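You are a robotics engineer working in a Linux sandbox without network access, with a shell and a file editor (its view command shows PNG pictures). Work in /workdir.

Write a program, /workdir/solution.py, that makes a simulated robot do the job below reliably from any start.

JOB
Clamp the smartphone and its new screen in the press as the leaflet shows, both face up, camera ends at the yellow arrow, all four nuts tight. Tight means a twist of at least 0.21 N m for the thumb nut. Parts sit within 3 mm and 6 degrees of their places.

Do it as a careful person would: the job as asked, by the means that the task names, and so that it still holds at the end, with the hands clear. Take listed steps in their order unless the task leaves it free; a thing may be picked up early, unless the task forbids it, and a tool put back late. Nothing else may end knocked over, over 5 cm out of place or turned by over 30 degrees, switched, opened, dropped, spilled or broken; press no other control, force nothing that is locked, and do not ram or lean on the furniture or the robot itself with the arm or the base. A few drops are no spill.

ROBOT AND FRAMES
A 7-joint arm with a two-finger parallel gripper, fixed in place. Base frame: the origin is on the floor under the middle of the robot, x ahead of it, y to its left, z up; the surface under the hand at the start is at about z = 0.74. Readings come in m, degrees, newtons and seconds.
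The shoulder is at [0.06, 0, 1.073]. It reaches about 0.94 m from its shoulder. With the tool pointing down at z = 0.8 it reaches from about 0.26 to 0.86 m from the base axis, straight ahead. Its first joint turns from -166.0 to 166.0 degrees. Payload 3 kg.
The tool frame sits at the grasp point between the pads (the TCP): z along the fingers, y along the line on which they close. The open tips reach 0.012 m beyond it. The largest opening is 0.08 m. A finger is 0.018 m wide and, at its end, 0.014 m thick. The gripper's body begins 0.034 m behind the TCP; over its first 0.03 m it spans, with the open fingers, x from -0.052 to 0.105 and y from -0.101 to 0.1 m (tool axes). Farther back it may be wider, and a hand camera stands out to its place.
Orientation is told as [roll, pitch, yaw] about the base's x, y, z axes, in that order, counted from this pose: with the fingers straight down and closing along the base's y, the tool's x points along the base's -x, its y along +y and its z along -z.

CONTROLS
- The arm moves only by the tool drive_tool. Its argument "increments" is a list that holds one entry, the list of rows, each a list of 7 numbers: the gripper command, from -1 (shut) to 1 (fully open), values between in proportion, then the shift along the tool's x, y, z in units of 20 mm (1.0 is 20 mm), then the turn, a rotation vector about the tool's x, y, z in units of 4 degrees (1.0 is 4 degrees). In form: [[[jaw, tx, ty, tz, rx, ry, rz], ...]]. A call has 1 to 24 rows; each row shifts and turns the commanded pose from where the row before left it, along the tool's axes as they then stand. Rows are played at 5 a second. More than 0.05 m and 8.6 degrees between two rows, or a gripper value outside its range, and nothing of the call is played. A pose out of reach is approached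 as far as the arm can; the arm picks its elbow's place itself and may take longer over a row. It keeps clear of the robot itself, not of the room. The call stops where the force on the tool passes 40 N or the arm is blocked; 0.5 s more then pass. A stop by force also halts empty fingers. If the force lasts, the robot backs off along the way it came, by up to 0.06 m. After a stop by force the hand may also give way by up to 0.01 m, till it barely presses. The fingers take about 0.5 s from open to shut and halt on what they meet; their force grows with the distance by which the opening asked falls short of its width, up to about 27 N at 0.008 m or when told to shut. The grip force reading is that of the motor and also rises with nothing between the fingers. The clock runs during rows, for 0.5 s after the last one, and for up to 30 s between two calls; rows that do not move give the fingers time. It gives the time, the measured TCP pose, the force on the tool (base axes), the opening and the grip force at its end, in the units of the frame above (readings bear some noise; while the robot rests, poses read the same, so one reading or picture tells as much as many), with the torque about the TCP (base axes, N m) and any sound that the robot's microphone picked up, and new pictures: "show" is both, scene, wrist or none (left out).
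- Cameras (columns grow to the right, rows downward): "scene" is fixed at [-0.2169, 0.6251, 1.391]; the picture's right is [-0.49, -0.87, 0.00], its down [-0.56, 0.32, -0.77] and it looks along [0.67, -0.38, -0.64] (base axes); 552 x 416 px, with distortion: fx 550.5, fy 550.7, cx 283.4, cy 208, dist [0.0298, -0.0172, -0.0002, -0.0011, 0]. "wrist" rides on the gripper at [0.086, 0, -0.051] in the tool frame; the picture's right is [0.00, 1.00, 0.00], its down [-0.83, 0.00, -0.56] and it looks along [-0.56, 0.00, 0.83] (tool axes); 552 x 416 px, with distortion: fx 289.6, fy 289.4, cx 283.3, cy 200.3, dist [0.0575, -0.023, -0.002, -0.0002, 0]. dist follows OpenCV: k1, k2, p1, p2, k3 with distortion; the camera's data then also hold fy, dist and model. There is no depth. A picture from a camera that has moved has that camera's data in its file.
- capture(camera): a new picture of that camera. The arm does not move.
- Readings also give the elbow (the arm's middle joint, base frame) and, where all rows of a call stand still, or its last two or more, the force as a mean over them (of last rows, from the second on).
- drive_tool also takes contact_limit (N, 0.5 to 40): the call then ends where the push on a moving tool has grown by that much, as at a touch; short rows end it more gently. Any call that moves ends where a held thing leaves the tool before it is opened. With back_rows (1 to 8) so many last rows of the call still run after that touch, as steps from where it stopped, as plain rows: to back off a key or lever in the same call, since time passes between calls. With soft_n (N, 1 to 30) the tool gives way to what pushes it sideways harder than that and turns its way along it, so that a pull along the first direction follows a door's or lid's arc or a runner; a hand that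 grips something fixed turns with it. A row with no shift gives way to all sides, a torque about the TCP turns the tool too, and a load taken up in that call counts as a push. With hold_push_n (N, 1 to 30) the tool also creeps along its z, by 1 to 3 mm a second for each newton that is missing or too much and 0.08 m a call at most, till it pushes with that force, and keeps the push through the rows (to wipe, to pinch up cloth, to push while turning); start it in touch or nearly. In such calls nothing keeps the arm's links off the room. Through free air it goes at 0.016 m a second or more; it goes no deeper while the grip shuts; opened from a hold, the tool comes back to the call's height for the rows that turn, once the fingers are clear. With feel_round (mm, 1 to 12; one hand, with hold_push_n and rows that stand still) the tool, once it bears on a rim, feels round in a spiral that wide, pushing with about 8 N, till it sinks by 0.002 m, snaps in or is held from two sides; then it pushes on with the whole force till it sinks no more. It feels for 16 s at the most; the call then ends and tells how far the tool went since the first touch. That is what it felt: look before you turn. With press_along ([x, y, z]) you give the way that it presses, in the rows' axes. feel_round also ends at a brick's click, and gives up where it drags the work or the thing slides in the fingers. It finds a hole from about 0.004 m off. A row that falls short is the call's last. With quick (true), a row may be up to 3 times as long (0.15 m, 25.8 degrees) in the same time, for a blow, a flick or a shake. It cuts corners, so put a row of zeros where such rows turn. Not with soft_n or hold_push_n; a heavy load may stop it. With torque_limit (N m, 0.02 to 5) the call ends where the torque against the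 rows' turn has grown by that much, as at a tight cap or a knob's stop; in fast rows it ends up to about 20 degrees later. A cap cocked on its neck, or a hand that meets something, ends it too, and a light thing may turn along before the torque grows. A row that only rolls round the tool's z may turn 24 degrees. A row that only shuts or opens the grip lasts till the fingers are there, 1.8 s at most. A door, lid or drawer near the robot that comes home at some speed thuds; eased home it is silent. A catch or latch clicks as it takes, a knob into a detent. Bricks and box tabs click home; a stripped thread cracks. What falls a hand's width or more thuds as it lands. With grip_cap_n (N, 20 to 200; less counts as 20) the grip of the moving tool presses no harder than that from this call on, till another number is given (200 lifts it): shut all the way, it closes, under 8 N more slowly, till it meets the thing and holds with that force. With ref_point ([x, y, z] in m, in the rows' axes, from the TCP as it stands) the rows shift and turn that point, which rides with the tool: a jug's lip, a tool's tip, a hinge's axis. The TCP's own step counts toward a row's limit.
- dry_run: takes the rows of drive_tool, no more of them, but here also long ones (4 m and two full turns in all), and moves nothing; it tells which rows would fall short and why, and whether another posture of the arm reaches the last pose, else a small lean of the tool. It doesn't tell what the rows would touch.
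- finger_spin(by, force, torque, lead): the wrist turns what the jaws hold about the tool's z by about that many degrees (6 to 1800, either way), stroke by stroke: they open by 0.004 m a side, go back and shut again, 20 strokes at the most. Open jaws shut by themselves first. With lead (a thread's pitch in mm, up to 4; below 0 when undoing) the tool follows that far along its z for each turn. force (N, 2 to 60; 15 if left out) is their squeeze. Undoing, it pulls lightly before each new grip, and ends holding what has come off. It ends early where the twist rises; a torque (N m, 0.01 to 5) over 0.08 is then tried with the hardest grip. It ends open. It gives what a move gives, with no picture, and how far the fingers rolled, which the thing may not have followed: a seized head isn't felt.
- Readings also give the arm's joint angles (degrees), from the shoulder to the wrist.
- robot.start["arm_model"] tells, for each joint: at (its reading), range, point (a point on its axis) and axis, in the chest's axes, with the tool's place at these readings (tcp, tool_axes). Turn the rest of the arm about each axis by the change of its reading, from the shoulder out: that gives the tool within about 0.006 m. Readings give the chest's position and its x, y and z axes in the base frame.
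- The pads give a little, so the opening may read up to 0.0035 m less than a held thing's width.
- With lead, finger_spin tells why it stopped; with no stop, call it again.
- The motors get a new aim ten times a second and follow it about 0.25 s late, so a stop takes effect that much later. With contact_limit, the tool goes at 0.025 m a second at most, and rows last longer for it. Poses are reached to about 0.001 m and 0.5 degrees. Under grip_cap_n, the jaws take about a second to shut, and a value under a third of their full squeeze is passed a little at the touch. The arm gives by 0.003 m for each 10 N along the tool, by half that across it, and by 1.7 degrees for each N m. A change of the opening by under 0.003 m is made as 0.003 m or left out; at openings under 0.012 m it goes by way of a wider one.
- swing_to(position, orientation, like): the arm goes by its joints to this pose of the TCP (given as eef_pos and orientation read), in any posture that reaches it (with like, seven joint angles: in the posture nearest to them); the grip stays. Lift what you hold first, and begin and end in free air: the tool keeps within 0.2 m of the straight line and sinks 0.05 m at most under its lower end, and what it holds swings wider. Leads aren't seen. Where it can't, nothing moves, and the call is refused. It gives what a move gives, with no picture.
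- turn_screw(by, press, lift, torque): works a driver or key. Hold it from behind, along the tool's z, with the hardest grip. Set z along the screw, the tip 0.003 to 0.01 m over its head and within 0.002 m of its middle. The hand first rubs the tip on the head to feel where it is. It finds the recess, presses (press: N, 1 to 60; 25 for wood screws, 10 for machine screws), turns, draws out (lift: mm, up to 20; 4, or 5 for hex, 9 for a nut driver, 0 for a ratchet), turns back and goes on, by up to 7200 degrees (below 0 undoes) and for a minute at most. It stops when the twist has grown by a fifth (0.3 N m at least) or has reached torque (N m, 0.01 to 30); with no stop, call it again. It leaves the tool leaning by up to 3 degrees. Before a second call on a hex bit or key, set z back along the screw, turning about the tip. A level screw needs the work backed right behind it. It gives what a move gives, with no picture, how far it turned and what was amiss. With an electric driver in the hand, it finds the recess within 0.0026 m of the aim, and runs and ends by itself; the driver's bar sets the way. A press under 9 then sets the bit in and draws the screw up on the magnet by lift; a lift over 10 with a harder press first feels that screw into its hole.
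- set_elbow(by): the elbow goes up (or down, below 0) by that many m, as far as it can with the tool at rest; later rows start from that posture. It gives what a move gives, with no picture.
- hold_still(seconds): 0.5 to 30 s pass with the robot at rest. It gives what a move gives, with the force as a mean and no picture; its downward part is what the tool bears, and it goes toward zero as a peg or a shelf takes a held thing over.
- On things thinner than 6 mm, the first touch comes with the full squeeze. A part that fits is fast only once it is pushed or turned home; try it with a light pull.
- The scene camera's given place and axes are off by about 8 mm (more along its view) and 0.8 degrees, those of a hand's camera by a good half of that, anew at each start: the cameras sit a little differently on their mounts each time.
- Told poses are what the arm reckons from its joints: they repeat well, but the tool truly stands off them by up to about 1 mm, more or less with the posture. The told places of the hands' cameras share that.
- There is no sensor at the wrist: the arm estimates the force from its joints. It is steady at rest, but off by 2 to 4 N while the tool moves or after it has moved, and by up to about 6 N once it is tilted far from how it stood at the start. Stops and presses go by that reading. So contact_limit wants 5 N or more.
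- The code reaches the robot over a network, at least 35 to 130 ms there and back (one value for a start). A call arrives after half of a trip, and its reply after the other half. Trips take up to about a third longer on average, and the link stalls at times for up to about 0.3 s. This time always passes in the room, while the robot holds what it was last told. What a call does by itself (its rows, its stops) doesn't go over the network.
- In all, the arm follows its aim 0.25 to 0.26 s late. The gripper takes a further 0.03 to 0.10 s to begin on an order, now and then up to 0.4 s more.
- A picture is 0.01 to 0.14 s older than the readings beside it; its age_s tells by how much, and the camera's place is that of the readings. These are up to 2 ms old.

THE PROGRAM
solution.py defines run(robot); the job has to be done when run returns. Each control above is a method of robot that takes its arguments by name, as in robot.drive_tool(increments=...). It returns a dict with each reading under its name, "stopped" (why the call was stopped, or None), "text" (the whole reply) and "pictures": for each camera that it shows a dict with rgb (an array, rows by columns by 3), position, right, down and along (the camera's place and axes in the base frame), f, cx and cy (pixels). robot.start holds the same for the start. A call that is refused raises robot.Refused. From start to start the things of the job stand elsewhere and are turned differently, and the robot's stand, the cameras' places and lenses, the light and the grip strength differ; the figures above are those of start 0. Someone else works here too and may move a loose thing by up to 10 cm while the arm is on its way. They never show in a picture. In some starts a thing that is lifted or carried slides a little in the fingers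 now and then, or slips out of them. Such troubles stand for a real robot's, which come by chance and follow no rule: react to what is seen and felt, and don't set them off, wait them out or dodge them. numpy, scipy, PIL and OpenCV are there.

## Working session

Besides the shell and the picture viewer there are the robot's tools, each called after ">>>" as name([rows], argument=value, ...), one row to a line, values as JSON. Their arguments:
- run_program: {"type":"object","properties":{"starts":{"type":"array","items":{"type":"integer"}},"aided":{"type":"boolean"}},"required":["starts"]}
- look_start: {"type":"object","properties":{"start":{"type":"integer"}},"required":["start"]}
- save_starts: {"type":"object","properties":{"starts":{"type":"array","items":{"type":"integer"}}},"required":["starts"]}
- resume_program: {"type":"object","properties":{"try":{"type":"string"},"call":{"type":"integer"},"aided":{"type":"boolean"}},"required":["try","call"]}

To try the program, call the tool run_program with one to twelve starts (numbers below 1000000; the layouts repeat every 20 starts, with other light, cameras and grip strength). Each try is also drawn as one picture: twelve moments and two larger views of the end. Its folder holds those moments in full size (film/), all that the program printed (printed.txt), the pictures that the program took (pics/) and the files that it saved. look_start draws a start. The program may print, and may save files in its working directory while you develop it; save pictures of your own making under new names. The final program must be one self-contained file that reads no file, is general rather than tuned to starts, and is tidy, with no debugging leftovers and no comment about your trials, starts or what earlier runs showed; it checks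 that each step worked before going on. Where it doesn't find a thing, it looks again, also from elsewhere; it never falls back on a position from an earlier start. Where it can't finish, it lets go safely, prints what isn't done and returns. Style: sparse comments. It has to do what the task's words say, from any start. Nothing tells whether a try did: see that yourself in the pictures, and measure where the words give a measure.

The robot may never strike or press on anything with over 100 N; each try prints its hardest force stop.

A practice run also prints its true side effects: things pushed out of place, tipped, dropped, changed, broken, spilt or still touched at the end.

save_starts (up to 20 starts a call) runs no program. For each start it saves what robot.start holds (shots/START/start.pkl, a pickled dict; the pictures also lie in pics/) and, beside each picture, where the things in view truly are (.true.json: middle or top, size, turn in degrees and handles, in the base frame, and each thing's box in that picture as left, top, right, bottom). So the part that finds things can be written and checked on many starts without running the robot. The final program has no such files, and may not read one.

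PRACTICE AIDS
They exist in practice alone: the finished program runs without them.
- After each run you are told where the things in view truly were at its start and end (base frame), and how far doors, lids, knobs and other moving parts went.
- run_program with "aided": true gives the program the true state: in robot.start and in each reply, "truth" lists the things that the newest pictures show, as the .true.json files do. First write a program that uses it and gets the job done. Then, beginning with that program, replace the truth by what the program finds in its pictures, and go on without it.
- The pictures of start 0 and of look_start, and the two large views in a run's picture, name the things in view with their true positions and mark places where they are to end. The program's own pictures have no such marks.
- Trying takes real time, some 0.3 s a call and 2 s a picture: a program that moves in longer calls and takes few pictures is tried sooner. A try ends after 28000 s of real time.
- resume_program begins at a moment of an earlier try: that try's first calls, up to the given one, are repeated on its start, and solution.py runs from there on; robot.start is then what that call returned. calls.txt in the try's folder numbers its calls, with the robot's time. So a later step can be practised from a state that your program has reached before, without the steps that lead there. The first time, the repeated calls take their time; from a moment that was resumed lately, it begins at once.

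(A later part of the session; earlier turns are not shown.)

View /workdir/v/a.png

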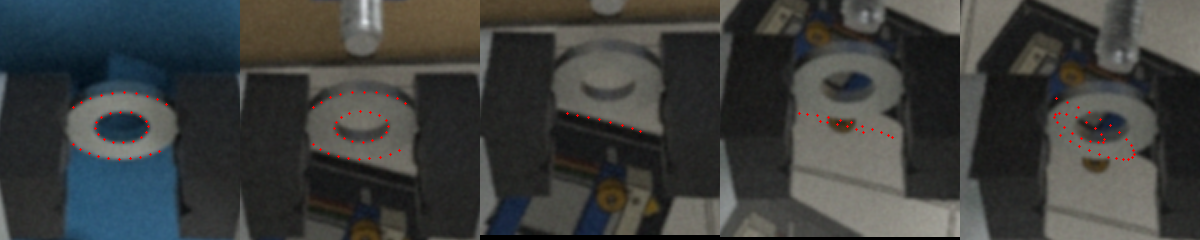

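```bash
cd /workdir && wc -l src/*.py && cat build.sh rec.sh ed.py sh.sh && cat src/a_geom.py src/b_models.py
```

```text
  116 src/a_geom.py
  222 src/b_models.py
  275 src/c_vision.py
  164 src/d_terrain.py
  144 src/e_arm.py
  275 src/f_grips.py
  540 src/g_job.py
 1736 total
#!/bin/bash
# build.sh [extra files]: concatenates the sources
cd /workdir; cat src/[a-y]_*.py "$@" > solution.py; python3 -m py_compile solution.py
#!/bin/bash
# rec.sh RUN call done count
cd /workdir; python3 mkres.py $1 $2; echo "_DONE, _COUNT = $3, $4" >> x_state.py; ./build.sh x_dev.py x_state.py x_res.py ${5:-x_rec.py}
def sub(f,a,b):
    f='/workdir/src/'+f; s=open(f).read(); assert s.count(a)==1,(f,a,s.count(a)); open(f,'w').write(s.replace(a,b))
def cut(f,a,b,new):
    """replaces from a up to (not including) b"""
    f='/workdir/src/'+f; s=open(f).read(); assert s.count(a)==1,(a,s.count(a)); i=s.index(a); j=s.index(b,i) if b else len(s); open(f,'w').write(s[:i]+new+s[j:])
#!/bin/bash
grep -v "press\|elbow\| down \| shut \| set \|installed" runs/$1/dev.txt | sed 's/ shown.*paint/ p/; s/> .*/>/; s/  */ /g' | cut -c1-110
"""Assembles the screen press: fences, red pad, phone, screen, green pad, block, bars, washers, nuts."""
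from collections import Counter, namedtuple
from contextlib import suppress
from heapq import heappop, heappush
from itertools import product

import cv2
import numpy as np
from scipy.ndimage import median_filter
from scipy.optimize import least_squares
from scipy.spatial.transform import Rotation

MM = 1e-3
UP = np.array([0.0, 0.0, 1.0])


# ---------------------------------------------------------------- poses (4 x 4, metres)

def pose(xyz=(0, 0, 0), yaw=0.0, rot=None):
    T = np.eye(4)
    T[:3, :3] = Rotation.from_euler("z", yaw, degrees=True).as_matrix() if rot is None else rot
    T[:3, 3] = xyz
    return T


def spin(rotvec):
    return Rotation.from_rotvec(rotvec).as_matrix()


def inv(T):
    return pose(-T[:3, :3].T @ T[:3, 3], rot=T[:3, :3].T)


def apply(T, points):
    return np.asarray(points, float) @ T[:3, :3].T + T[:3, 3]


def shifted(T, by):
    return pose(T[:3, 3] + by, rot=T[:3, :3])


def raised(T, by):
    T = T.copy()
    T[..., 2, 3] += by
    return T


def backed(T, by):
    """T drawn back along its own z."""
    return T @ pose([0, 0, -by])


def nudged(T, step):
    """T shifted by step[:3] and turned about its own origin by step[3:], both in base axes."""
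    return pose(T[:3, 3] + step[:3], rot=spin(step[3:]) @ T[:3, :3])


def offset(T, ref):
    """The step that nudges ref onto T."""
    return np.r_[T[:3, 3] - ref[:3, 3], Rotation.from_matrix(T[:3, :3] @ ref[:3, :3].T).as_rotvec()]


def yaw_of(T):
    return np.degrees(np.arctan2(T[..., 1, 0] - T[..., 0, 1], T[..., 0, 0] + T[..., 1, 1]))


def tilt_of(T):
    return np.degrees(np.arccos(min(1.0, abs(T[2, 2]))))


def levelled(T):
    return pose(T[:3, 3], yaw_of(T))


def heading(angle):
    return np.array([np.cos(np.radians(angle)), np.sin(np.radians(angle)), 0 * angle]).T


def wrap(angle, period=360.0):
    return (angle + period / 2) % period - period / 2


def norm(v):
    return np.linalg.norm(v, axis=-1)


def strides(poses):
    """The distances and the angles (degrees) from each pose to the next."""
    cosines = ((poses[1:, :3, :3] * poses[:-1, :3, :3]).sum((1, 2)) - 1) / 2
    return np.array([norm(np.diff(poses[:, :3, 3], axis=0)), np.degrees(np.arccos(np.clip(cosines, -1, 1)))])


def sigmas(xy, z, tilt, yaw):
    """Spread of a pose, from mm and degrees."""
    return np.r_[np.array([xy, xy, z]) * MM, np.radians([tilt, tilt, yaw])]


DOWN = pose(rot=np.diag([-1.0, 1.0, -1.0]))


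def tool_pose(xyz, yaw, pitch=0.0, roll=0.0):
    """One pose of the tool, or many if the angles are arrays."""
    angles = np.stack(np.broadcast_arrays(pitch, roll, yaw), -1)
    T = np.tile(np.eye(4), angles.shape[:-1] + (1, 1))
    T[..., :3, :3], T[..., :3, 3] = Rotation.from_euler("yxz", angles, degrees=True).as_matrix(), xyz
    return T @ DOWN


def tool_yaw(T):
    return yaw_of(T @ DOWN)


def read_pose(reading):
    rot = Rotation.from_euler("xyz", reading["orientation"], degrees=True).as_matrix()
    return pose(reading["eef_pos"], rot=rot) @ DOWN


# ---------------------------------------------------------------- shapes of the parts (mm, origin in the underside)

def circle(x, y, r, n=16):
    a = np.arange(n) * 2 * np.pi / n
    r = r / np.cos(np.pi / n)
    return np.c_[x + r * np.cos(a), y + r * np.sin(a)]


def rect(x0, x1, y0, y1, r=0.0):
    if not r:
        return np.array([[x0, y0], [x1, y0], [x1, y1], [x0, y1]], float)
    corners = [(x1 - r, y1 - r), (x0 + r, y1 - r), (x0 + r, y0 + r), (x1 - r, y0 + r)]
    return np.array([(x + r * np.cos(a), y + r * np.sin(a)) for k, (x, y) in enumerate(corners)
                     for a in np.radians(90 * k + np.linspace(0, 90, 5))])


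class Shape:
    """Points along a part's edges, the boxes that it fills and patches of its top with their paint."""

    def __init__(self, height, outline, period):
        self.height, self.outline, self.period = height * MM, outline * MM, period
        self.face = self.height
        self.radius = norm(self.outline).max()
        rim = np.vstack([a + (b - a) * t for a, b in zip(self.outline, np.roll(self.outline, 1, 0))
                         for t in np.arange(0, 1, 0.006 / norm(b - a))])
        self.rim = np.c_[rim, np.zeros(len(rim))]
        self.edges = np.zeros((0, 15))
        self.outlines = 0
        self.boxes, self.patches = [], {}
        self.flat = True

    def edge(self, polygon, z, step=3.0, bright=0, kind="top"):
        """An anticlockwise outline; bright is +1 or -1 where its inside is known to be lighter or darker.

        It is seen from above (top), from below (under) or from outside (side, and foot, which may be faint).
        """
        for a, b in zip(polygon, np.roll(polygon, -1, 0)):
            length = norm(b - a)
            along = np.r_[(b - a) / length, 0]
            out = np.cross(along, UP)
            n = max(1, round(length / step))
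            face = {"top": UP, "under": -UP}.get(kind, out)
            side = 4 * self.outlines + round(np.arctan2(out[1], out[0]) / (np.pi / 2) + 0.01) % 4
            for t in (np.arange(n) + 0.5) / n:
                row = np.r_[np.r_[a + t * (b - a), z] * MM, along, out, face, bright, kind != "foot", side]
                self.edges = np.vstack([self.edges, row])
        self.outlines += 1
        return self

    def alike(self, poses):
        """The poses with all their turns that look the same."""
        return [T @ pose(yaw=turn) for T in poses for turn in range(0, 360, self.period or 30)]

    def box(self, x0, x1, y0, y1, z0, z1):
        self.boxes.append(np.array([[x0, y0, z0], [x1, y1, z1]]) * MM)
        return self

    def drum(self, r, z0, z1):
        for x, y in np.array([(0.9, 0.45), (0.45, 0.9), (0.7, 0.7)]) * r:
            self.box(-x, x, -y, y, z0, z1)
        return self

    def tip_over(self, to):
        """Lays the edges and boxes so far on their side, +z towards +x, with their origin at a new place."""
        T = pose(np.array(to) * MM, rot=spin([0, np.pi / 2, 0]))
        self.edges[:, :12] = (self.edges[:, :12].reshape(-1, 3) @ T[:3, :3].T).reshape(-1, 12)
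        self.edges[:, :3] += T[:3, 3]
        self.boxes = [np.sort(apply(T, box), 0) for box in self.boxes]

    def patch(self, paint, *rects):
        points = [(x, y, self.face / MM) for x0, x1, y0, y1 in rects
                  for x in np.linspace(x0, x1, 5) for y in np.linspace(y0, y1, 4)]
        self.patches[paint] = np.array(points) * MM
        return self


STUDS = [(-38, -50), (38, 50), (-38, 50), (38, -50)]
STUD_TOP, PIN_TOP, PLATE, THREAD = 56 * MM, 12 * MM, 16 * MM, 1.25 * MM
BENCH_HEIGHT = 0.74
PLATE_COLOUR = np.array([0.96, 1, 1.03])
SNUG, TIGHT = 0.09, 0.21


def press_shape():
    plate = rect(-111.7, 111.7, -65.7, 65.7)
    s = Shape(0, plate, 360).edge(plate, -0.55, 6).box(-112, 112, -66, 66, -16, -0.5)
    s.edge(np.array([[-103.2, 0], [-90.8, -12.6], [-90.8, 12.6]]), 0.7, 2, 1)
    for x, y in STUDS:
        i, j = np.sign([x, y])
        s.edge(circle(106 * i, 60 * j, 3.3, 10), 1.2, 9, 1)
        s.edge(circle(x, y, 3.5, 10), 55.9, 9).box(x - 4.3, x + 4.3, y - 4.3, y + 4.3, 0, 55.7)
        s.edge(circle(72 * i, 22 * j, 1.1, 6), 12.3, 9, 1)
        s.box(72 * i - 3, 72 * i + 3, 22 * j - 3, 22 * j + 3, 0, 11.5)
    return s.patch("grey", (88, 104, -45, 45), (-104, -88, 22, 48), (-104, -88, -48, -22)).patch("gold", (-96, -93, -3, 3))


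def fence_shape():
    top = np.array([[-10, -38.1], [21.3, -38.1], [21.3, -32.1], [7, -32.1],
                    [7, 32.1], [21.3, 32.1], [21.3, 38.1], [-10, 38.1]])
    s = Shape(20, top, 360).edge(top, 20, 2.6)
    s.edges = s.edges[np.abs(s.edges[:, 0] - 7 * MM) > 0.1 * MM]
    s.edge(rect(-10, 21.3, -38.1, 38.1), 0.3, 5, kind="foot")
    s.edges = s.edges[(s.edges[:, 0] < 21 * MM) | (s.edges[:, 2] > 10 * MM)]
    s.box(-10, 8.5, -38, 38, 0, 20).box(8, 21.3, 30.5, 38, 0, 20).box(8, 21.3, -38, -30.5, 0, 20)
    for y in (-22, 22):
        s.edge(circle(0, y, 3.1, 12), 20, 9, -1)
    return s.patch("pale", (-6, 2, -14, 14), (-6, 2, 29, 34), (-6, 2, -34, -29))


def fallen_fence_shape(ears_up):
    outline, between = rect(-10, 10, -38.1, 38.1), rect(-10, 10, -30, 30)
    s = Shape(31.3, outline, 180)
    for y, (z, kind) in product((-22, 22), ((-10, "under"), (10, "top"))):
        s.edge(circle(-10 if ears_up else -21.3, y, 3.1, 6), z, 9, -1, kind)
    s.tip_over([0, 0, 0])
    if ears_up:
        s.face = 18.7 * MM
        s.edge(between, 18.7, 2.6).edge(outline, 0.3, 5, kind="foot").box(-10, 10, -38, 38, 0, 18.7)
        s.edges = s.edges[~np.isclose(np.abs(s.edges[:, 1]), 30 * MM)]
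    else:
        s.edge(outline, 31.3, 2.6).edge(between, 12.6, 5, kind="foot").box(-10, 10, -38, 38, 12.6, 31.3)
    for ear in ((-10, 10, -38.1, -30), (-10, 10, 30, 38.1)):
        s.box(*ear, 0, 31.3).edge(rect(*ear), 31.3 if ears_up else 0.3, 2.6, kind="top" if ears_up else "foot")
    return s.patch("pale", (-6, 6, -22, 22))


def fallen_bar_shape():
    top = rect(-5, 5, -61.9, 61.9)
    s = Shape(22, top, 180).edge(top, 21.9).edge(top, 0.5, 6, kind="foot").box(-5, 5, -62, 62, 0, 22)
    return s.patch("blue", (-2, 2, -55, 55))


def bar_shape():
    top = rect(-10.9, 10.9, -61.9, 61.9)
    s = Shape(10, top, 180).edge(top, 10).edge(top, 0.5, 6, kind="foot").box(-11, 11, -62, 62, 0, 10)
    for y in (-50, 50):
        s.edge(circle(0, y, 4.75, 12), 10, 9, -1)
    return s.patch("blue", (-6, 6, -40, 40))


def sheet_shape(height, corner=6.0, period=180):
    top = rect(-62.2, 62.2, -29.7, 29.7, corner)
    s = Shape(height, top, period).edge(top, height, 4).box(-60, 60, -27.5, 27.5, 0, height)
    return s.edge(top, 0.3, 8, kind="foot") if height > 3 else s


def phone_shape():
    s = sheet_shape(7, 8.2, 360).edge(rect(-23.9, 48.2, -25.7, 9.4), 6.7, 4, -1)
    s.edge(rect(-53.6, 50.1, 10.9, 24.7), 6.7, 5).edge(circle(-52.9, -15.1, 4.45, 12), 6.7, 9, -1)
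    return s.patch("green", (0, 45, 14, 21)).patch("grey", (-18, 42, -22, -18), (-18, 42, 3, 6))


def screen_shape():
    s = sheet_shape(2, 8.2, 360).edge(rect(-49.8, 49.8, -26.3, 26.3), 2, 4, -1)
    s.edge(circle(-55.2, -15, 2.25, 12), 2, 9, -1).edge(rect(-56.1, -54.3, -6.3, 6.3), 2, 1.5, -1)
    return s.patch("pale", (53, 59, -18, 18), (-59, -53, 11, 21))


def ring_shape(foot, height, outer, inner, paint):
    s = Shape(height, circle(0, 0, outer), 0).edge(circle(0, 0, outer, 32), height, 9)
    s.edge(circle(0, 0, inner, 16), height, 9, -1).drum(outer, foot, height)
    if height > 3:
        s.edge(circle(0, 0, outer, 20), foot, 9, kind="foot")
    s.patches[paint] = np.c_[circle(0, 0, (outer + inner) / 2), np.full(16, height)] * MM
    return s


def overturned_nut_shape():
    s = Shape(14, circle(0, 0, 14.1), 0).edge(circle(0, 0, 14.1, 32), 9.3, 9).edge(circle(0, 0, 14.1, 20), 0.3, 9, kind="foot")
    s.edge(circle(0, 0, 8, 20), 14, 9).edge(circle(0, 0, 4.05, 16), 14, 9).drum(14.1, 0, 9.3).drum(8, 9.3, 14)
    s.face = 9.3 * MM
    return s.patch("gold", (10, 12, -3, 3), (-12, -10, -3, 3))


def rolling_nut_shape():
    """A nut on its rim, its hub towards +x."""
    s = Shape(28.2, rect(-4.6, 9.4, -14.1, 14.1), 360).drum(14.1, 0, 9.3).drum(8, 9.3, 14)
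    for r, z, kind in ((14.1, 0, "under"), (14.1, 9.3, "top"), (8, 14, "top")):
        s.edge(circle(0, 0, r, 28), z, 9, kind=kind).edge(circle(0, 0, r, 28), z, 9, kind="side")
    s.edge(circle(0, 0, 4.05, 12), 0, 9, kind="under").edge(circle(0, 0, 4.05, 12), 14, 9)
    s.tip_over([-4.6, 0, 14.1])
    s.flat = False
    return s.patch("gold", (-2, 2, -4, 4))


FACE = (-55, 55, -22, 22)
PRESS = press_shape()
SHAPES = {
    "fence": fence_shape(),
    "red pad": sheet_shape(4).patch("red", FACE),
    "phone": phone_shape(),
    "screen": screen_shape(),
    "green pad": sheet_shape(4).patch("green", FACE),
    "block": sheet_shape(8).patch("even", FACE),
    "bar": bar_shape(),
    "washer": ring_shape(0, 2, 9.15, 4.25, "pale"),
    "nut": ring_shape(4.7, 14, 14.1, 4.05, "gold"),
    "fence on its ears": fallen_fence_shape(False),
    "fence on its back": fallen_fence_shape(True),
    "bar on its edge": fallen_bar_shape(),
    "nut on its head": overturned_nut_shape(),
    "nut on its rim": rolling_nut_shape(),
}
KINDS = {shape: kind for kind, shape in SHAPES.items()}


def painted(paint, rgb):
    r, g, b = np.moveaxis(rgb + 4, -1, 0)
    most, least = rgb.max(-1) + 4, rgb.min(-1) + 4
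    if paint == "even":
        return (least > 0.68 * most) & (most > 65) & (np.abs(np.log(most / np.median(most))) < 0.45)
    return {
        "red": (r > 1.5 * g) & (r > 1.5 * b),
        "green": (g > 1.15 * r) & (g > 1.1 * b),
        "blue": (b > 1.25 * r) & (b > 1.1 * g),
        "gold": (r > 1.9 * b) & (g > 1.6 * b) & (r > 0.95 * g) | (g > 235) & (b < 0.8 * g),
        "pale": (least > 0.62 * most) & (most > 65),
        "grey": least > 0.62 * most,
        "wood": (r > 1.02 * g) & (r < 1.5 * g) & (r > 1.33 * b) & (r < 2.6 * b),
    }[paint]
```

```bash
cd /workdir && cat src/c_vision.py
```

```text
# ---------------------------------------------------------------- seeing

class View:
    """One picture with its camera; mount is the correction of the told camera pose, in camera axes."""

    def __init__(self, picture, mount=np.eye(4), tool=None, opening=0.08, tint=1.0):
        u, _, vt = np.linalg.svd(np.array([picture["right"], picture["down"], picture["along"]], float).T)
        self.told = pose(picture["position"], rot=u @ vt)
        self.focal = np.array([picture["f"], picture.get("fy", picture["f"])])
        self.centre = np.array([picture["cx"], picture["cy"]])
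        self.dist = np.array(picture.get("dist", np.zeros(5)), float)
        self.rgb = cv2.GaussianBlur(np.float32(picture["rgb"] / tint), (0, 0), 0.5)
        self.size = np.array(self.rgb.shape[1::-1])
        self.tool, self.opening = tool, opening
        self.blockers = [] if tool is None else [(tool, box) for box in finger_boxes(opening)]
        self.remount(mount)

    def remount(self, mount):
        self.camera = self.told @ mount
        self.eye = self.camera[:3, 3]

    def project(self, points):
        q = (points - self.eye) @ self.camera[:3, :3]
        depth = np.maximum(q[..., 2], 1e-3)
        x, y = np.clip(q[..., 0] / depth, -1.5, 1.5), np.clip(q[..., 1] / depth, -1.2, 1.2)
        k1, k2, p1, p2, k3 = self.dist
        r = x * x + y * y
        g = 1 + r * (k1 + r * (k2 + r * k3))
        return np.stack([x * g + 2 * p1 * x * y + p2 * (r + 2 * x * x),
                         y * g + p1 * (r + 2 * y * y) + 2 * p2 * x * y], -1) * self.focal + self.centre

    def on_level(self, pixel, z):
        K = np.array([[self.focal[0], 0, self.centre[0]], [0, self.focal[1], self.centre[1]], [0, 0, 1]])
        xy = cv2.undistortPoints(np.array(pixel, float).reshape(1, 1, 2), K, self.dist).ravel()
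        ray = self.camera[:3, :3] @ np.r_[xy, 1]
        return self.eye + ray * (z - self.eye[2]) / ray[2]

    def sample(self, pixels, image=None):
        image = self.rgb if image is None else image
        grid = pixels.reshape(-1, pixels.shape[-2], 2).astype(np.float32)
        values = cv2.remap(image, grid, None, cv2.INTER_LINEAR, borderMode=cv2.BORDER_REPLICATE)
        return values.reshape(pixels.shape[:-1] + image.shape[2:])

    def colours(self, points):
        return self.sample(self.project(points))

    def shows(self, points, blockers=(), margin=3):
        """Which points lie in the picture with nothing in front of them."""
        pixels = self.project(points)
        seen = ((pixels > margin) & (pixels < self.size - 1 - margin)).all(-1)
        for T, box in [*self.blockers, *blockers]:
            start = (self.eye - T[:3, 3]) @ T[:3, :3]
            ray = (points - self.eye) @ T[:3, :3] + 1e-12
            a, b = (box[0] - start) / ray, (box[1] - start) / ray
            enter, leave = np.minimum(a, b).max(-1), np.maximum(a, b).min(-1)
            seen &= ~((enter < leave) & (enter < 0.995) & (leave > 0))
        return seen


def finger_boxes(opening):
    half = opening / 2 / MM
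    boxes = []
    for y0, y1, z0, z1, x in ((-1, 15, -10, 13.5, 10.5), (4, 22, -22, -6, 12), (8, 30, -45, -18, 13)):
        for side in (1, -1):
            ys = sorted([side * (half + y0), side * (half + y1)])
            boxes.append(np.array([[-x, ys[0], z0], [x, ys[1], z1]]) * MM)
    return boxes


def solids(shape, T, grow=0.0):
    return [(T, box + [[-grow], [grow]]) for box in shape.boxes]


class EdgeMatch:
    """The visible edge points of a shape in one view, and the picture's edges across each of them."""

    def __init__(self, view, shape, T, reach, blockers=()):
        e = shape.edges
        points = apply(T, e[:, :3])
        towards = view.eye - points
        facing = (e[:, 9:12] @ T[:3, :3].T * towards).sum(1) / norm(towards)
        self.index = np.flatnonzero((facing > 0.12) & view.shows(points, [*solids(shape, T, -0.3 * MM), *blockers]))
        self.view, e, points = view, e[self.index], points[self.index]
        self.local, self.pixels = e[:, :3], view.project(points)
        along = view.project(points + e[:, 3:6] @ T[:3, :3].T * MM) - self.pixels
        along /= norm(along)[:, None]
        out = view.project(points + e[:, 6:9] @ T[:3, :3].T * MM) - self.pixels
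        self.normal = along[:, ::-1] * [1, -1]
        self.normal *= np.sign((self.normal * out).sum(1))[:, None]
        self.found, self.strength = np.zeros((len(e), 1)), np.zeros((len(e), 1))
        if not len(e):
            return
        s = np.arange(-reach - 1, reach + 1.01, 0.5)
        line = self.pixels[:, None] + self.normal[:, None] * s[:, None]
        profile = sum(view.sample(line + t * along[:, None]) for t in (-1, 0, 1)) / 3
        drop = (profile[:, :-2] - profile[:, 2:]) / (profile[:, 1:-1].mean(-1, keepdims=True) + 50)
        g = np.where(e[:, 12:13] == 0, norm(drop) / np.sqrt(3), np.maximum(drop.mean(-1) * e[:, 12:13], 0))
        before, here, after = g[:, :-2], g[:, 1:-1], g[:, 2:]
        peak = (here > before) & (here >= after)
        # A sharpened picture rings beside each strong edge.
        peak &= here > 0.3 * cv2.dilate(g, np.ones((1, 11)))[:, 1:-1]
        self.found = s[2:-2] + 0.25 * (before - after) / np.minimum(before - 2 * here + after, -1e-6) * peak
        self.strength = peak * np.clip((here - 0.012) / 0.05, 0, 1)

    def moved(self, points):
        return ((self.view.project(points) - self.pixels) * self.normal).sum(-1)

    def nearest(self, points, width):
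        """For each point, how far off the likeliest edge lies (pixels), and its weight."""
        gaps = self.found - self.moved(points)[:, None]
        weights = self.strength * np.exp(-0.5 * (gaps / width) ** 2)
        rows, best = np.arange(len(gaps)), weights.argmax(1)
        return gaps[rows, best], weights[rows, best]

    def slopes(self, T):
        base = self.moved(apply(T, self.local))
        return np.stack([self.moved(apply(nudged(T, d * 1e-5), self.local)) - base for d in np.eye(6)], 1) / 1e-5


class Fit:
    """The pose that lays a shape's edges on those of some views, starting from guess (known to within spread)."""

    def __init__(self, shape, guess, views, spread, blockers=(), reach=6):
        self.shape, self.views = shape, views
        T, prior = guess, np.diag(spread ** -2.0)
        for width in (w for w in (8, 6, 4, 2.8, 2, 1.4, 1, 0.7) if w <= 0.7 * reach):
            matches = [EdgeMatch(v, shape, T, max(3, 1.6 * width), blockers) for v in views]
            slopes = np.vstack([m.slopes(T) for m in matches])
            noise = max(0.8, width)
            for _ in range(3):
                gaps, weights = np.hstack([m.nearest(apply(T, m.local), width) for m in matches])
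                self.information = slopes.T * weights @ slopes / noise ** 2
                pull = slopes.T @ (weights * gaps) / noise ** 2 - prior @ offset(T, guess)
                T = nudged(T, np.linalg.solve(self.information + prior, pull))
        self.pose, self.count = T, len(weights)
        self.spread = np.sqrt(np.diag(np.linalg.inv(self.information + prior)))
        supports, self.shown = [], 0.0
        for m in matches:
            top = shape.edges[m.index, 13] > 0
            self.shown = max(self.shown, min(1, top.sum() / shape.edges[:, 13].sum() / (1 if shape.flat else 0.4)))
            if top.sum() > 8:
                weights, sides = m.nearest(apply(T, m.local), 1.0)[1][top], shape.edges[m.index[top], 14].astype(int)
                # Short sides count nearly as much as long ones, so a shape that has slid along itself scores low.
                supports.append(np.average(weights, weights=np.bincount(sides)[sides] ** -0.7))
        self.support = min(supports, default=0.0)
        self.paint = max(paint_match(shape, T, v, blockers) for v in views)
        self.relative = inv(views[0].camera) @ T

    @property
    def good(self):
        return self.support > 0.55 and self.paint > 0.6

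    def __repr__(self):
        return f"<{np.round(self.pose[:3, 3] * 1e3, 1)} yaw {yaw_of(self.pose):.1f} tilt {tilt_of(self.pose):.1f} sup {self.support:.2f} shown {self.shown:.2f} paint {self.paint:.2f}>"  # DEV


def paint_match(shape, T, view, blockers=()):
    shares = []
    for paint, patch in shape.patches.items():
        points = apply(T, patch)
        points = points[view.shows(points, blockers)]
        if len(points) >= 4:
            shares.append(painted(paint, view.colours(points)).mean())
    return min(shares, default=0.0)


def plan_view(view, frame, half, cell, blockers=()):
    """The picture laid onto the xy plane of frame, and which of its cells are in sight."""
    xs, ys = (np.arange(-round(h / cell), round(h / cell) + 1) * cell for h in half)
    points = apply(frame, np.stack([*np.meshgrid(xs, ys), np.zeros((len(ys), len(xs)))], -1))
    pixel = norm(frame[:3, 3] - view.eye) / view.focal[0]
    image = cv2.GaussianBlur(view.rgb, (0, 0), 0.45 * cell / pixel) if cell > 1.3 * pixel else view.rgb
    coarse = view.shows(points[::3, ::3], blockers, 1).astype(np.uint8)
    seen = np.repeat(np.repeat(coarse, 3, 0), 3, 1)[:len(ys), :len(xs)] > 0
    return view.sample(view.project(points), image), seen


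def search_by_gold(shape, view, level, half, blockers):
    level = raised(level, -shape.height / 2)
    image, seen = plan_view(view, level, np.add(half, 0.02), 2 * MM, blockers)
    gold = np.float32(painted("gold", image) & seen)
    lump = cv2.GaussianBlur(gold, (0, 0), 3) - cv2.GaussianBlur(gold, (0, 0), 9)
    for cell in np.argwhere((lump > 0.3) & (lump == cv2.dilate(lump, np.ones((13, 13)))))[:8]:
        xy = (cell - (np.array(lump.shape) - 1) / 2)[::-1] * 2 * MM
        fits = [Fit(shape, level @ pose([*xy, -shape.height / 2], yaw), [view], sigmas(4, 2, 2, 15), blockers)
                for yaw in range(0, 360, 30)]
        yield max(fits, key=lambda f: f.support).pose


def search(shape, view, level, half, blockers=(), most=4):
    """Likely poses of a shape whose top lies in the xy plane of level, within half of its origin."""
    if not shape.flat:
        return list(search_by_gold(shape, view, level, half, blockers))
    cell = max(1.0 * MM, shape.radius / 40)
    r = int(shape.radius / cell) + 2
    image, seen = plan_view(view, level, np.add(half, r * cell), cell, blockers)
    image = cv2.GaussianBlur(image, (0, 0), 0.7)
    gx, gy = (cv2.Sobel(image, -1, *d) / (8 * (image.mean(-1, keepdims=True) + 50)) for d in ((1, 0), (0, 1)))
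    field = np.dstack([(gx * gx - gy * gy).mean(-1), (2 * gx * gy).mean(-1)])
    field *= (seen / ((gx * gx + gy * gy).mean(-1) + 0.025 ** 2))[..., None]
    edges = shape.edges[(shape.edges[:, 13] > 0) & (np.abs(shape.edges[:, 2] - shape.face) < 2 * MM)]
    turns = np.arange(0, max(shape.period, 1), 5 if shape.radius < 0.05 else 4)
    scores = []
    for turn in turns:
        at = np.round(apply(pose(yaw=turn), edges[:, :3])[:, :2] / cell).astype(int) + r
        angle = 2 * (np.arctan2(edges[:, 7], edges[:, 6]) + np.radians(turn))
        template = np.zeros((2 * r + 1, 2 * r + 1, 2), np.float32)
        np.add.at(template, (at[:, 1], at[:, 0]), np.c_[np.cos(angle), np.sin(angle)] / len(edges))
        scores.append(cv2.matchTemplate(field.astype(np.float32), template, cv2.TM_CCORR))
    best, which = np.max(scores, 0), np.argmax(scores, 0)
    rows, cols = np.nonzero((best > 0.3) & (best == cv2.dilate(best, np.ones((7, 7)))))
    found = []
    for k in np.argsort(-best[rows, cols])[:60]:
        xy = (np.array([cols[k], rows[k]]) - (np.array(best.shape[::-1]) - 1) / 2) * cell
        for flip in (0, 180) if shape.period == 360 else (0,):
            T = level @ pose([*xy, -shape.face], turns[which[rows[k], cols[k]]] + flip)
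            if paint_match(shape, T, view, blockers) > 0.5:
                found.append(T)
        if len(found) >= most:
            break
    return found


def best_fit(shape, guess, view, blockers, spread, reach):
    """A fit that starts from a part lying as guessed, and from leaning ones if that is poor."""
    fit = Fit(shape, guess, [view], spread, blockers, reach)
    if not 0.3 < fit.support < 0.85 or fit.paint < 0.5:
        return fit
    top = apply(guess, [0, 0, shape.face])
    leans = [spin(heading(a) * np.radians(7 if shape.period else 22)) for a in range(0, 360, 60)]
    others = [Fit(shape, pose(top + R @ (guess[:3, 3] - top), rot=R @ guess[:3, :3]), [view],
                  np.maximum(spread, sigmas(5, 5, 10, 5)), blockers, reach) for R in leans]
    other = max(others, key=lambda f: f.support)
    return other if other.support > fit.support + 0.08 else fit


def off_sight(fit, point):
    """How far a point lies from the line of sight through a fit."""
    eye = fit.views[0].eye
    ray = middle(fit.shape, fit.pose) - eye
    return norm(np.cross(point - eye, ray)) / norm(ray)


def distinct(fits, apart):
    kept = []
    for fit in sorted(fits, key=lambda f: -f.support * np.sqrt(f.shown)):
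        if fit.good and all(off_sight(fit, middle(k.shape, k.pose)) > apart for k in kept):
            kept.append(fit)
    return kept


def middle(shape, T):
    return apply(T, [*(shape.outline.min(0) + shape.outline.max(0)) / 2, shape.height / 2])


def calibrate(fits, press):
    """The camera's true seat on the hand and the press's pose, from sightings of the press."""
    sightings = []
    for fit in fits:
        view = fit.views[0]
        cover = np.linalg.inv(fit.information + np.eye(6)) + np.diag(sigmas(0.3, 0.3, 0.05, 0.05) ** 2)
        sightings.append((view.told, fit.relative, np.linalg.inv(np.linalg.cholesky(cover))))

    def unpack(x):
        return nudged(np.eye(4), x[:6]), pose(x[6:9], np.degrees(x[9]))

    def errors(x):
        mount, T = unpack(x)
        return np.concatenate([white @ offset(told @ mount @ relative, T) for told, relative, white in sightings]
                              + [x[:6] / sigmas(3, 5, 0.5, 0.5)])

    start = np.r_[np.zeros(6), press[:3, 3], np.radians(yaw_of(press))]
    return unpack(least_squares(errors, start, x_scale=1e-3, loss="soft_l1", f_scale=2).x)
```

```bash
cd /workdir && cat src/d_terrain.py src/e_arm.py
```

```text
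# ---------------------------------------------------------------- what stands where

def lattice(xs, ys, zs):
    return np.stack(np.meshgrid(xs, ys, zs, indexing="ij"), -1).reshape(-1, 3).astype(float)


def hand_points():
    """Points on the hand's body, camera and wrist, in the tool frame."""
    across = np.linspace(-101, 101, 22)
    turn = np.linspace(0, 2 * np.pi, 24, endpoint=False)
    parts = [lattice([-19, -10, 0, 10, 19], across, [-34]), lattice([-22, 22], across, [-46]),
             lattice([-25, 25], across, [-60, -75]), lattice([-32, 32], across, [-92]),
             lattice([-10, 0, 10], [-101, 101], [-46, -60, -75, -92]),
             lattice([-52, -42, -32], np.linspace(-20, 20, 5), [-44]),
             lattice([-52], np.linspace(-20, 20, 5), [-56, -68, -80, -92]),
             lattice([88], [-25, 0, 25], [-120, -150]), lattice([65], [-40, 40], [-120, -150])]
    parts += [lattice([x], np.linspace(-17, 17, 5), [z])
              for x, z in ((98, -42), (86, -50), (74, -58), (104, -52), (109, -63), (62, -72), (50, -80), (38, -88))]
    parts += [np.c_[r * np.cos(turn), r * np.sin(turn), 0 * turn + z]
              for r, z in ((46, -108), (48, -150), (52, -205), (50, -285))]
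    return np.vstack(parts) * MM


def finger_points(opening):
    xs = np.linspace(-9, 9, 7)
    one = np.vstack([lattice(xs, np.linspace(0, 14, 6), [12]), lattice(xs, [14.5], [4, -4]), lattice([-9, 9], [0, 7], [4, -6]),
                     lattice(xs, [17], [-12]), lattice(xs, [21], [-22]), lattice(xs, [25], [-32])]) * MM
    one[:, 1] += opening / 2
    return np.vstack([one, one * [1, -1, 1]])


HAND = hand_points()
TIPS, WRIST, WRIST_OFFSET, FOREARM, UPPER_ARM = 0.012, 0.207, 0.088, 0.391, 0.326


def disc(radius):
    return cv2.getStructuringElement(cv2.MORPH_ELLIPSE, (2 * radius + 1,) * 2)


class Terrain:
    """Heights over the bench on a 1 mm grid, in the press's axes."""

    HALF = np.array([660, 400])
    TALL = 1.0
    BOARD_LEAN = np.tan(np.radians(30))
    WALL_GAP = 16 * MM

    def __init__(self, press, views, parts):
        self.frame = shifted(press, -UP * PLATE)
        self.level = self.frame[2, 3]
        blockers = solids(PRESS, press, 2 * MM) + [b for p in parts for b in solids(p.shape, p.pose, 3 * MM)]
        votes = dict.fromkeys(("wood", "blue", "gold", "seen"), 0)
        for view in views:
            image, seen = plan_view(view, self.frame, self.HALF * MM, 2 * MM, blockers)
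            seen = cv2.erode(seen.astype(np.uint8), disc(1)) > 0
            for paint in votes:
                votes[paint] = votes[paint] + (seen if paint == "seen" else seen & painted(paint, image)) * 1

        def fine(mask, speck=1):
            mask = cv2.morphologyEx(mask.astype(np.uint8), cv2.MORPH_OPEN, disc(speck))
            return np.repeat(np.repeat(mask, 2, 0), 2, 1)[:-1, :-1] > 0

        bench = votes["wood"] + votes["blue"] > 0.3 * votes["seen"]
        foreign = fine(~bench & (votes["seen"] > 0), 3)
        mat = fine(votes["blue"] > 0.5 * votes["seen"])
        X, Y = np.meshgrid(*(np.arange(-h, h + 1) * MM for h in self.HALF))

        # The bench ends at a wall on one side and at boards that lean away behind the press.
        rows = foreign[np.abs(Y[:, 0] + 0.08) < 0.16] & (X[0] > 0.2)
        edge = np.median(np.where(rows.any(1), X[0, rows.argmax(1)], X.max()))
        before = np.cumsum(foreign & (Y > 0.105), 0) == 0
        foot = np.where(before & (fine(bench) | (Y < 0.105)), Y, 0).max(0).astype(np.float32)
        foot[X[0] > edge - 0.01] = Y.max()
        foot = cv2.erode(median_filter(foot, 31)[None], np.ones((1, 9)))[0]
        front = self.front_edge(views)
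        self.top = (X < edge) & (Y < foot) & (Y > front)

        clutter = foreign & self.top & (Y > front + 0.015) & (X < edge - 0.015)
        rims = cv2.dilate((fine(votes["gold"] > 0.5 * votes["seen"], 6) & self.top).astype(np.uint8), disc(6)) > 0
        depth = cv2.distanceTransform((clutter & ~rims).astype(np.uint8), cv2.DIST_L2, 3)
        mats = np.zeros(X.shape, np.uint8)
        for outline in cv2.findContours(cv2.morphologyEx((mat & self.top).astype(np.uint8), cv2.MORPH_CLOSE, disc(8)),
                                        cv2.RETR_EXTERNAL, cv2.CHAIN_APPROX_SIMPLE)[0]:
            if cv2.contourArea(outline) > 3000:
                cv2.fillConvexPoly(mats, cv2.convexHull(outline), 1)
        self.fixed = np.select([X > edge + self.WALL_GAP, Y > foot, depth > 20, rims, clutter, mats > 0],
                               [self.TALL, np.minimum((Y - foot) / self.BOARD_LEAN, 0.3), 0.25, 0.035, 0.015, 4 * MM]
                               ).astype(np.float32)
        self.stamp(self.fixed, PRESS, press)
        self.update(parts)

    def front_edge(self, views):
        """Where the bench ends towards the robot: the strongest long edge on that side."""
        total = 0
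        for view in views:
            image, seen = plan_view(view, self.frame, (0.3, 0.36), 2 * MM)
            step = norm(np.diff(image, axis=0)) * seen[1:] * seen[:-1]
            total = total + np.percentile(step, 35, axis=1)
        return (np.argmax(total[:70]) + 0.5) * 2 * MM - 0.36

    def cells(self, points):
        at = np.round(apply(inv(self.frame), points)[..., :2] / MM).astype(int) + self.HALF
        return np.clip(at[..., 1], 0, 2 * self.HALF[1]), np.clip(at[..., 0], 0, 2 * self.HALF[0])

    def stamp(self, heights, shape, T):
        prisms = [(rect(*b[:, 0], *b[:, 1]), b[:, 2]) for b in shape.boxes]
        if len(shape.outline) > 8:
            prisms = [(shape.outline, (0, shape.height))]
        for outline, zs in prisms:
            corners = apply(T, np.vstack([np.c_[outline, np.full(len(outline), z)] for z in zs]))
            mask = np.zeros(heights.shape, np.uint8)
            cv2.fillConvexPoly(mask, cv2.convexHull(np.stack(self.cells(corners)[::-1], -1).astype(np.int32)), 1)
            np.maximum(heights, corners[:, 2].max() - self.level, out=heights, where=mask > 0)

    def update(self, parts, bumps=()):
        """Adds the parts as they lie, and the points at which the fingers have met something."""
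        self.heights = self.fixed.copy()
        for part in parts:
            self.stamp(self.heights, part.shape, part.pose)
        for points in bumps:
            np.maximum.at(self.heights, self.cells(points), points[:, 2] - self.level)
        self.grown = {0: self.heights}

    def under(self, points, margin=0):
        """The height of the highest thing within margin mm of each point, in the base frame."""
        if margin not in self.grown:
            self.grown[margin] = cv2.dilate(self.heights, disc(margin))
        return self.grown[margin][self.cells(points)] + self.level

    def bare_spots(self, count=8):
        """Points of the bench's top with the most room round them, those near the press first."""
        room = cv2.distanceTransform((self.top & (self.heights == 0)).astype(np.uint8), cv2.DIST_L2, 3)
        room = np.minimum(room, 60) - np.abs(np.arange(room.shape[1]) - self.HALF[0]) / 25
        for _ in range(count):
            at = cv2.minMaxLoc(room)[3]
            cv2.circle(room, at, 40, -np.inf, -1)
            yield apply(self.frame, [*(at - self.HALF) * MM, 0])

    def glint(self, views, blockers):
        """The point just over the bench at which most views show a bright speck, if there is one."""
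        known = cv2.dilate(np.uint8((self.heights > self.fixed) & (self.fixed < 0.012)), disc(16))
        near = np.abs(np.arange(known.shape[1]) - self.HALF[0]) < 500
        room = (self.top & near & (self.fixed < 0.012) & (known == 0))[::2, ::2]
        best = 0.6, None
        for height in (0.015, 0.02):
            frame, specks = raised(self.frame, height), []
            for view in views:
                image, seen = plan_view(view, frame, self.HALF * MM, 2 * MM, blockers)
                white = image.min(-1)
                ground = cv2.morphologyEx(white, cv2.MORPH_OPEN, disc(4))
                specks.append(np.where(seen, cv2.dilate((white - ground) / (ground + 40), disc(1)), np.inf))
            count = np.isfinite(specks).sum(0)
            score = np.where(room & (count > 2), np.take_along_axis(np.sort(specks, 0), count[None] // 3, 0)[0], 0)
            _, peak, _, at = cv2.minMaxLoc(score)
            if peak > best[0]:
                best = peak, apply(self.frame, [*(np.multiply(at, 2) - self.HALF) * MM, 0.013])
        return best[1]

    def clearance(self, poses, points, margin):
        """How far the given points of each pose stay over everything."""
        world = points @ np.swapaxes(poses[..., :3, :3], -1, -2) + poses[..., None, :3, 3]
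        return (world[..., 2] - self.under(world, margin)).min(-1)


# ---------------------------------------------------------------- moving

class Arm:
    """Moves the tool between absolute poses and keeps track of the commanded one."""

    def __init__(self, robot):
        self.robot = robot
        self.mount, self.tint = np.eye(4), 1.0
        self.note(robot.start)
        self.aim = self.pose.copy()
        self.jaw = 1.0
        self.shoulder = np.array(robot.start["chest position"]) + robot.start["arm_model"]["point"][0]
        self.told_mount = inv(self.pose) @ self.look().told

    def note(self, reply):
        self.reply = reply
        self.pose = read_pose(reply)
        self.opening = reply["grip_width"]
        self.stopped = reply["stopped"]

    def bearing(self, T):
        return np.degrees(np.arctan2(T[..., 1, 3] - self.shoulder[1], T[..., 0, 3] - self.shoulder[0]))

    def twist(self, T):
        """The wrist's turn from the middle of its range, were the tool at T."""
        return wrap(tool_yaw(T) - self.bearing(T) - 45)

    def spare_reach(self, T):
        axis = T[..., :3, 2]
        wrist = T[..., :3, 3] - WRIST * axis - self.shoulder
        along = (wrist * axis).sum(-1)
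        outer = UPPER_ARM + FOREARM - np.hypot(along, np.sqrt(norm(wrist) ** 2 - along ** 2) - WRIST_OFFSET)
        return np.minimum(outer, norm(wrist[..., :2]) - 0.2)

    def wrist_bend(self, T):
        """The angle from the forearm down to the tool. Near and below zero the elbow has to swing out."""
        outwards = heading(self.bearing(T))
        lean = np.arctan2((T[..., :3, 2] * outwards).sum(-1), -T[..., 2, 2])
        wrist = T[..., :3, 3] - WRIST * T[..., :3, 2] - self.shoulder
        x, z = (wrist * outwards).sum(-1) - WRIST_OFFSET * np.cos(lean), wrist[..., 2] - WRIST_OFFSET * np.sin(lean)
        corner = np.arccos(np.clip((x * x + z * z + FOREARM ** 2 - UPPER_ARM ** 2) / (2 * FOREARM * np.hypot(x, z)), -1, 1))
        return np.degrees(np.arctan2(x, -z) - corner - lean) - 12

    def play(self, poses, **options):
        """Sends poses as rows; returns False if a call was stopped."""
        for k in range(0, len(poses), 24):
            aims = [self.aim, *poses[k:k + 24]]
            steps = [offset(inv(a) @ b, np.eye(4)) for a, b in zip(aims, aims[1:])]
            rows = [[self.jaw, *(s[:3] / 0.02).tolist(), *(np.degrees(s[3:]) / 4).tolist()] for s in steps]
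            self.note(self.robot.drive_tool(increments=[rows], **options))
            self.aim = aims[-1]
            error = offset(self.pose, self.aim)
            if self.stopped or norm(error[:3]) > 0.006 or norm(error[3:]) > 0.06:
                self.aim = self.pose.copy()
                return False
        return True

    def between(self, start, goal, shares):
        """Poses at these shares of the way from start to goal, turning the wrist the way its range allows."""
        swing = wrap(tool_yaw(goal) - tool_yaw(start))
        if abs(swing) > 20:
            now = -45 - self.reply["joint angles"][6]
            swing = (self.twist(goal) - now - wrap(self.twist(start) - now)
                     + wrap(self.bearing(goal) - self.bearing(start)))
        swing = UP * np.radians(swing)
        lean = offset(pose(rot=spin(-swing)) @ goal, start)[3:]
        poses = np.tile(start, (len(shares), 1, 1))
        poses[:, :3, :3] = spin(np.outer(shares, swing)) @ spin(np.outer(shares, lean)) @ start[:3, :3]
        poses[:, :3, 3] += np.outer(shares, goal[:3, 3] - start[:3, 3])
        return poses

    def go(self, *legs, step=0.038, **options):
        """Eases along each leg: a pose to go straight to, or many close ones to follow."""
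        rows = [self.aim]
        for leg in legs:
            poses = self.between(rows[-1], leg, np.linspace(0, 1, 400)) if leg.ndim == 2 else leg
            effort = np.r_[0, np.cumsum(np.maximum(*strides(poses) / [[step], [7.2]]))]
            n = int(np.ceil(effort[-1] * 1.05))
            speeds = np.ones(1) if n < 2 else np.r_[0.5, np.ones(n - 1), 0.5]
            marks = np.searchsorted(effort, np.cumsum(speeds)[:-1] / speeds.sum() * effort[-1])
            rows += [*poses[marks], poses[-1], poses[-1]]
        return self.play(rows[1:-1], **options)

    def feel_to(self, goal, step=0.01):
        """Goes towards goal until something is in the way; gives the distance that is left."""
        left = np.inf
        for _ in range(4):
            arrived = self.go(goal, step=step, contact_limit=7)
            before, left = left, norm(goal[:3, 3] - self.pose[:3, 3])
            if arrived or left < 0.003 or left > before - 0.001:
                break
        return left

    def settle(self, goal, within=0.35 * MM):
        """Works off what the joints' friction leaves of the way to a nearby goal."""
        for _ in range(4):
            error = offset(goal, self.pose)
            if norm(error[:2]) < within and abs(error[2]) < 2 * within and norm(error[3:]) < 18 * within:
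                break
            if norm(error[:3]) > 0.01 or norm(error[3:]) > 0.1 or not self.play([nudged(self.aim, 0.8 * error)]):
                break

    def set_jaw(self, width):
        self.jaw = float(np.clip(width / 0.04 - 1, -1, 1))

    def open_to(self, width):
        self.set_jaw(width)
        self.play([self.aim] * 4)

    def squeeze(self, opening):
        """Shuts the fingers towards an opening; the hand gives way if one of them catches."""
        before = self.pose
        self.set_jaw(opening)
        self.play([self.aim] * 4, soft_n=12)
        if norm(self.pose[:3, 3] - before[:3, 3]) > 0.002:
            self.aim = self.pose.copy()

    def holds(self, width):
        return abs(self.opening - width + MM) < 0.003 and self.reply["grasp_force"] > 5

    def lift_elbow(self):
        """The elbow drifts sideways over many moves, and there may be a wall."""
        side = np.cross(UP, apply(self.pose, [0, 0, -WRIST]) - self.shoulder)
        if abs((self.reply["elbow"] - self.shoulder) @ side) > 0.05 * norm(side):
            self.adopt(self.robot.set_elbow(by=0.15))
            log("elbow", self.reply["elbow"], self.reply["joint angles"], self.reply["text"][-150:].replace("\n", " "))  # DEV

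    def adopt(self, reply):
        """Takes over from a call that moved the tool by itself."""
        self.note(reply)
        self.aim = self.pose.copy()

    def look(self):
        picture = self.robot.capture(camera="wrist")["pictures"]["wrist"]
        return View(picture, self.mount, self.pose, self.opening, self.tint)

    def viewpoint(self, target, yaw, slant, distance):
        """The tool pose from which the camera sees target from that far, slant degrees off the vertical."""
        along = self.told_mount[:3, 2]
        T = tool_pose((0, 0, 0), yaw, np.degrees(np.arctan2(-along[0], along[2])) - slant)
        camera = T @ self.told_mount
        return shifted(T, target - distance * camera[:3, 2] - camera[:3, 3])
```

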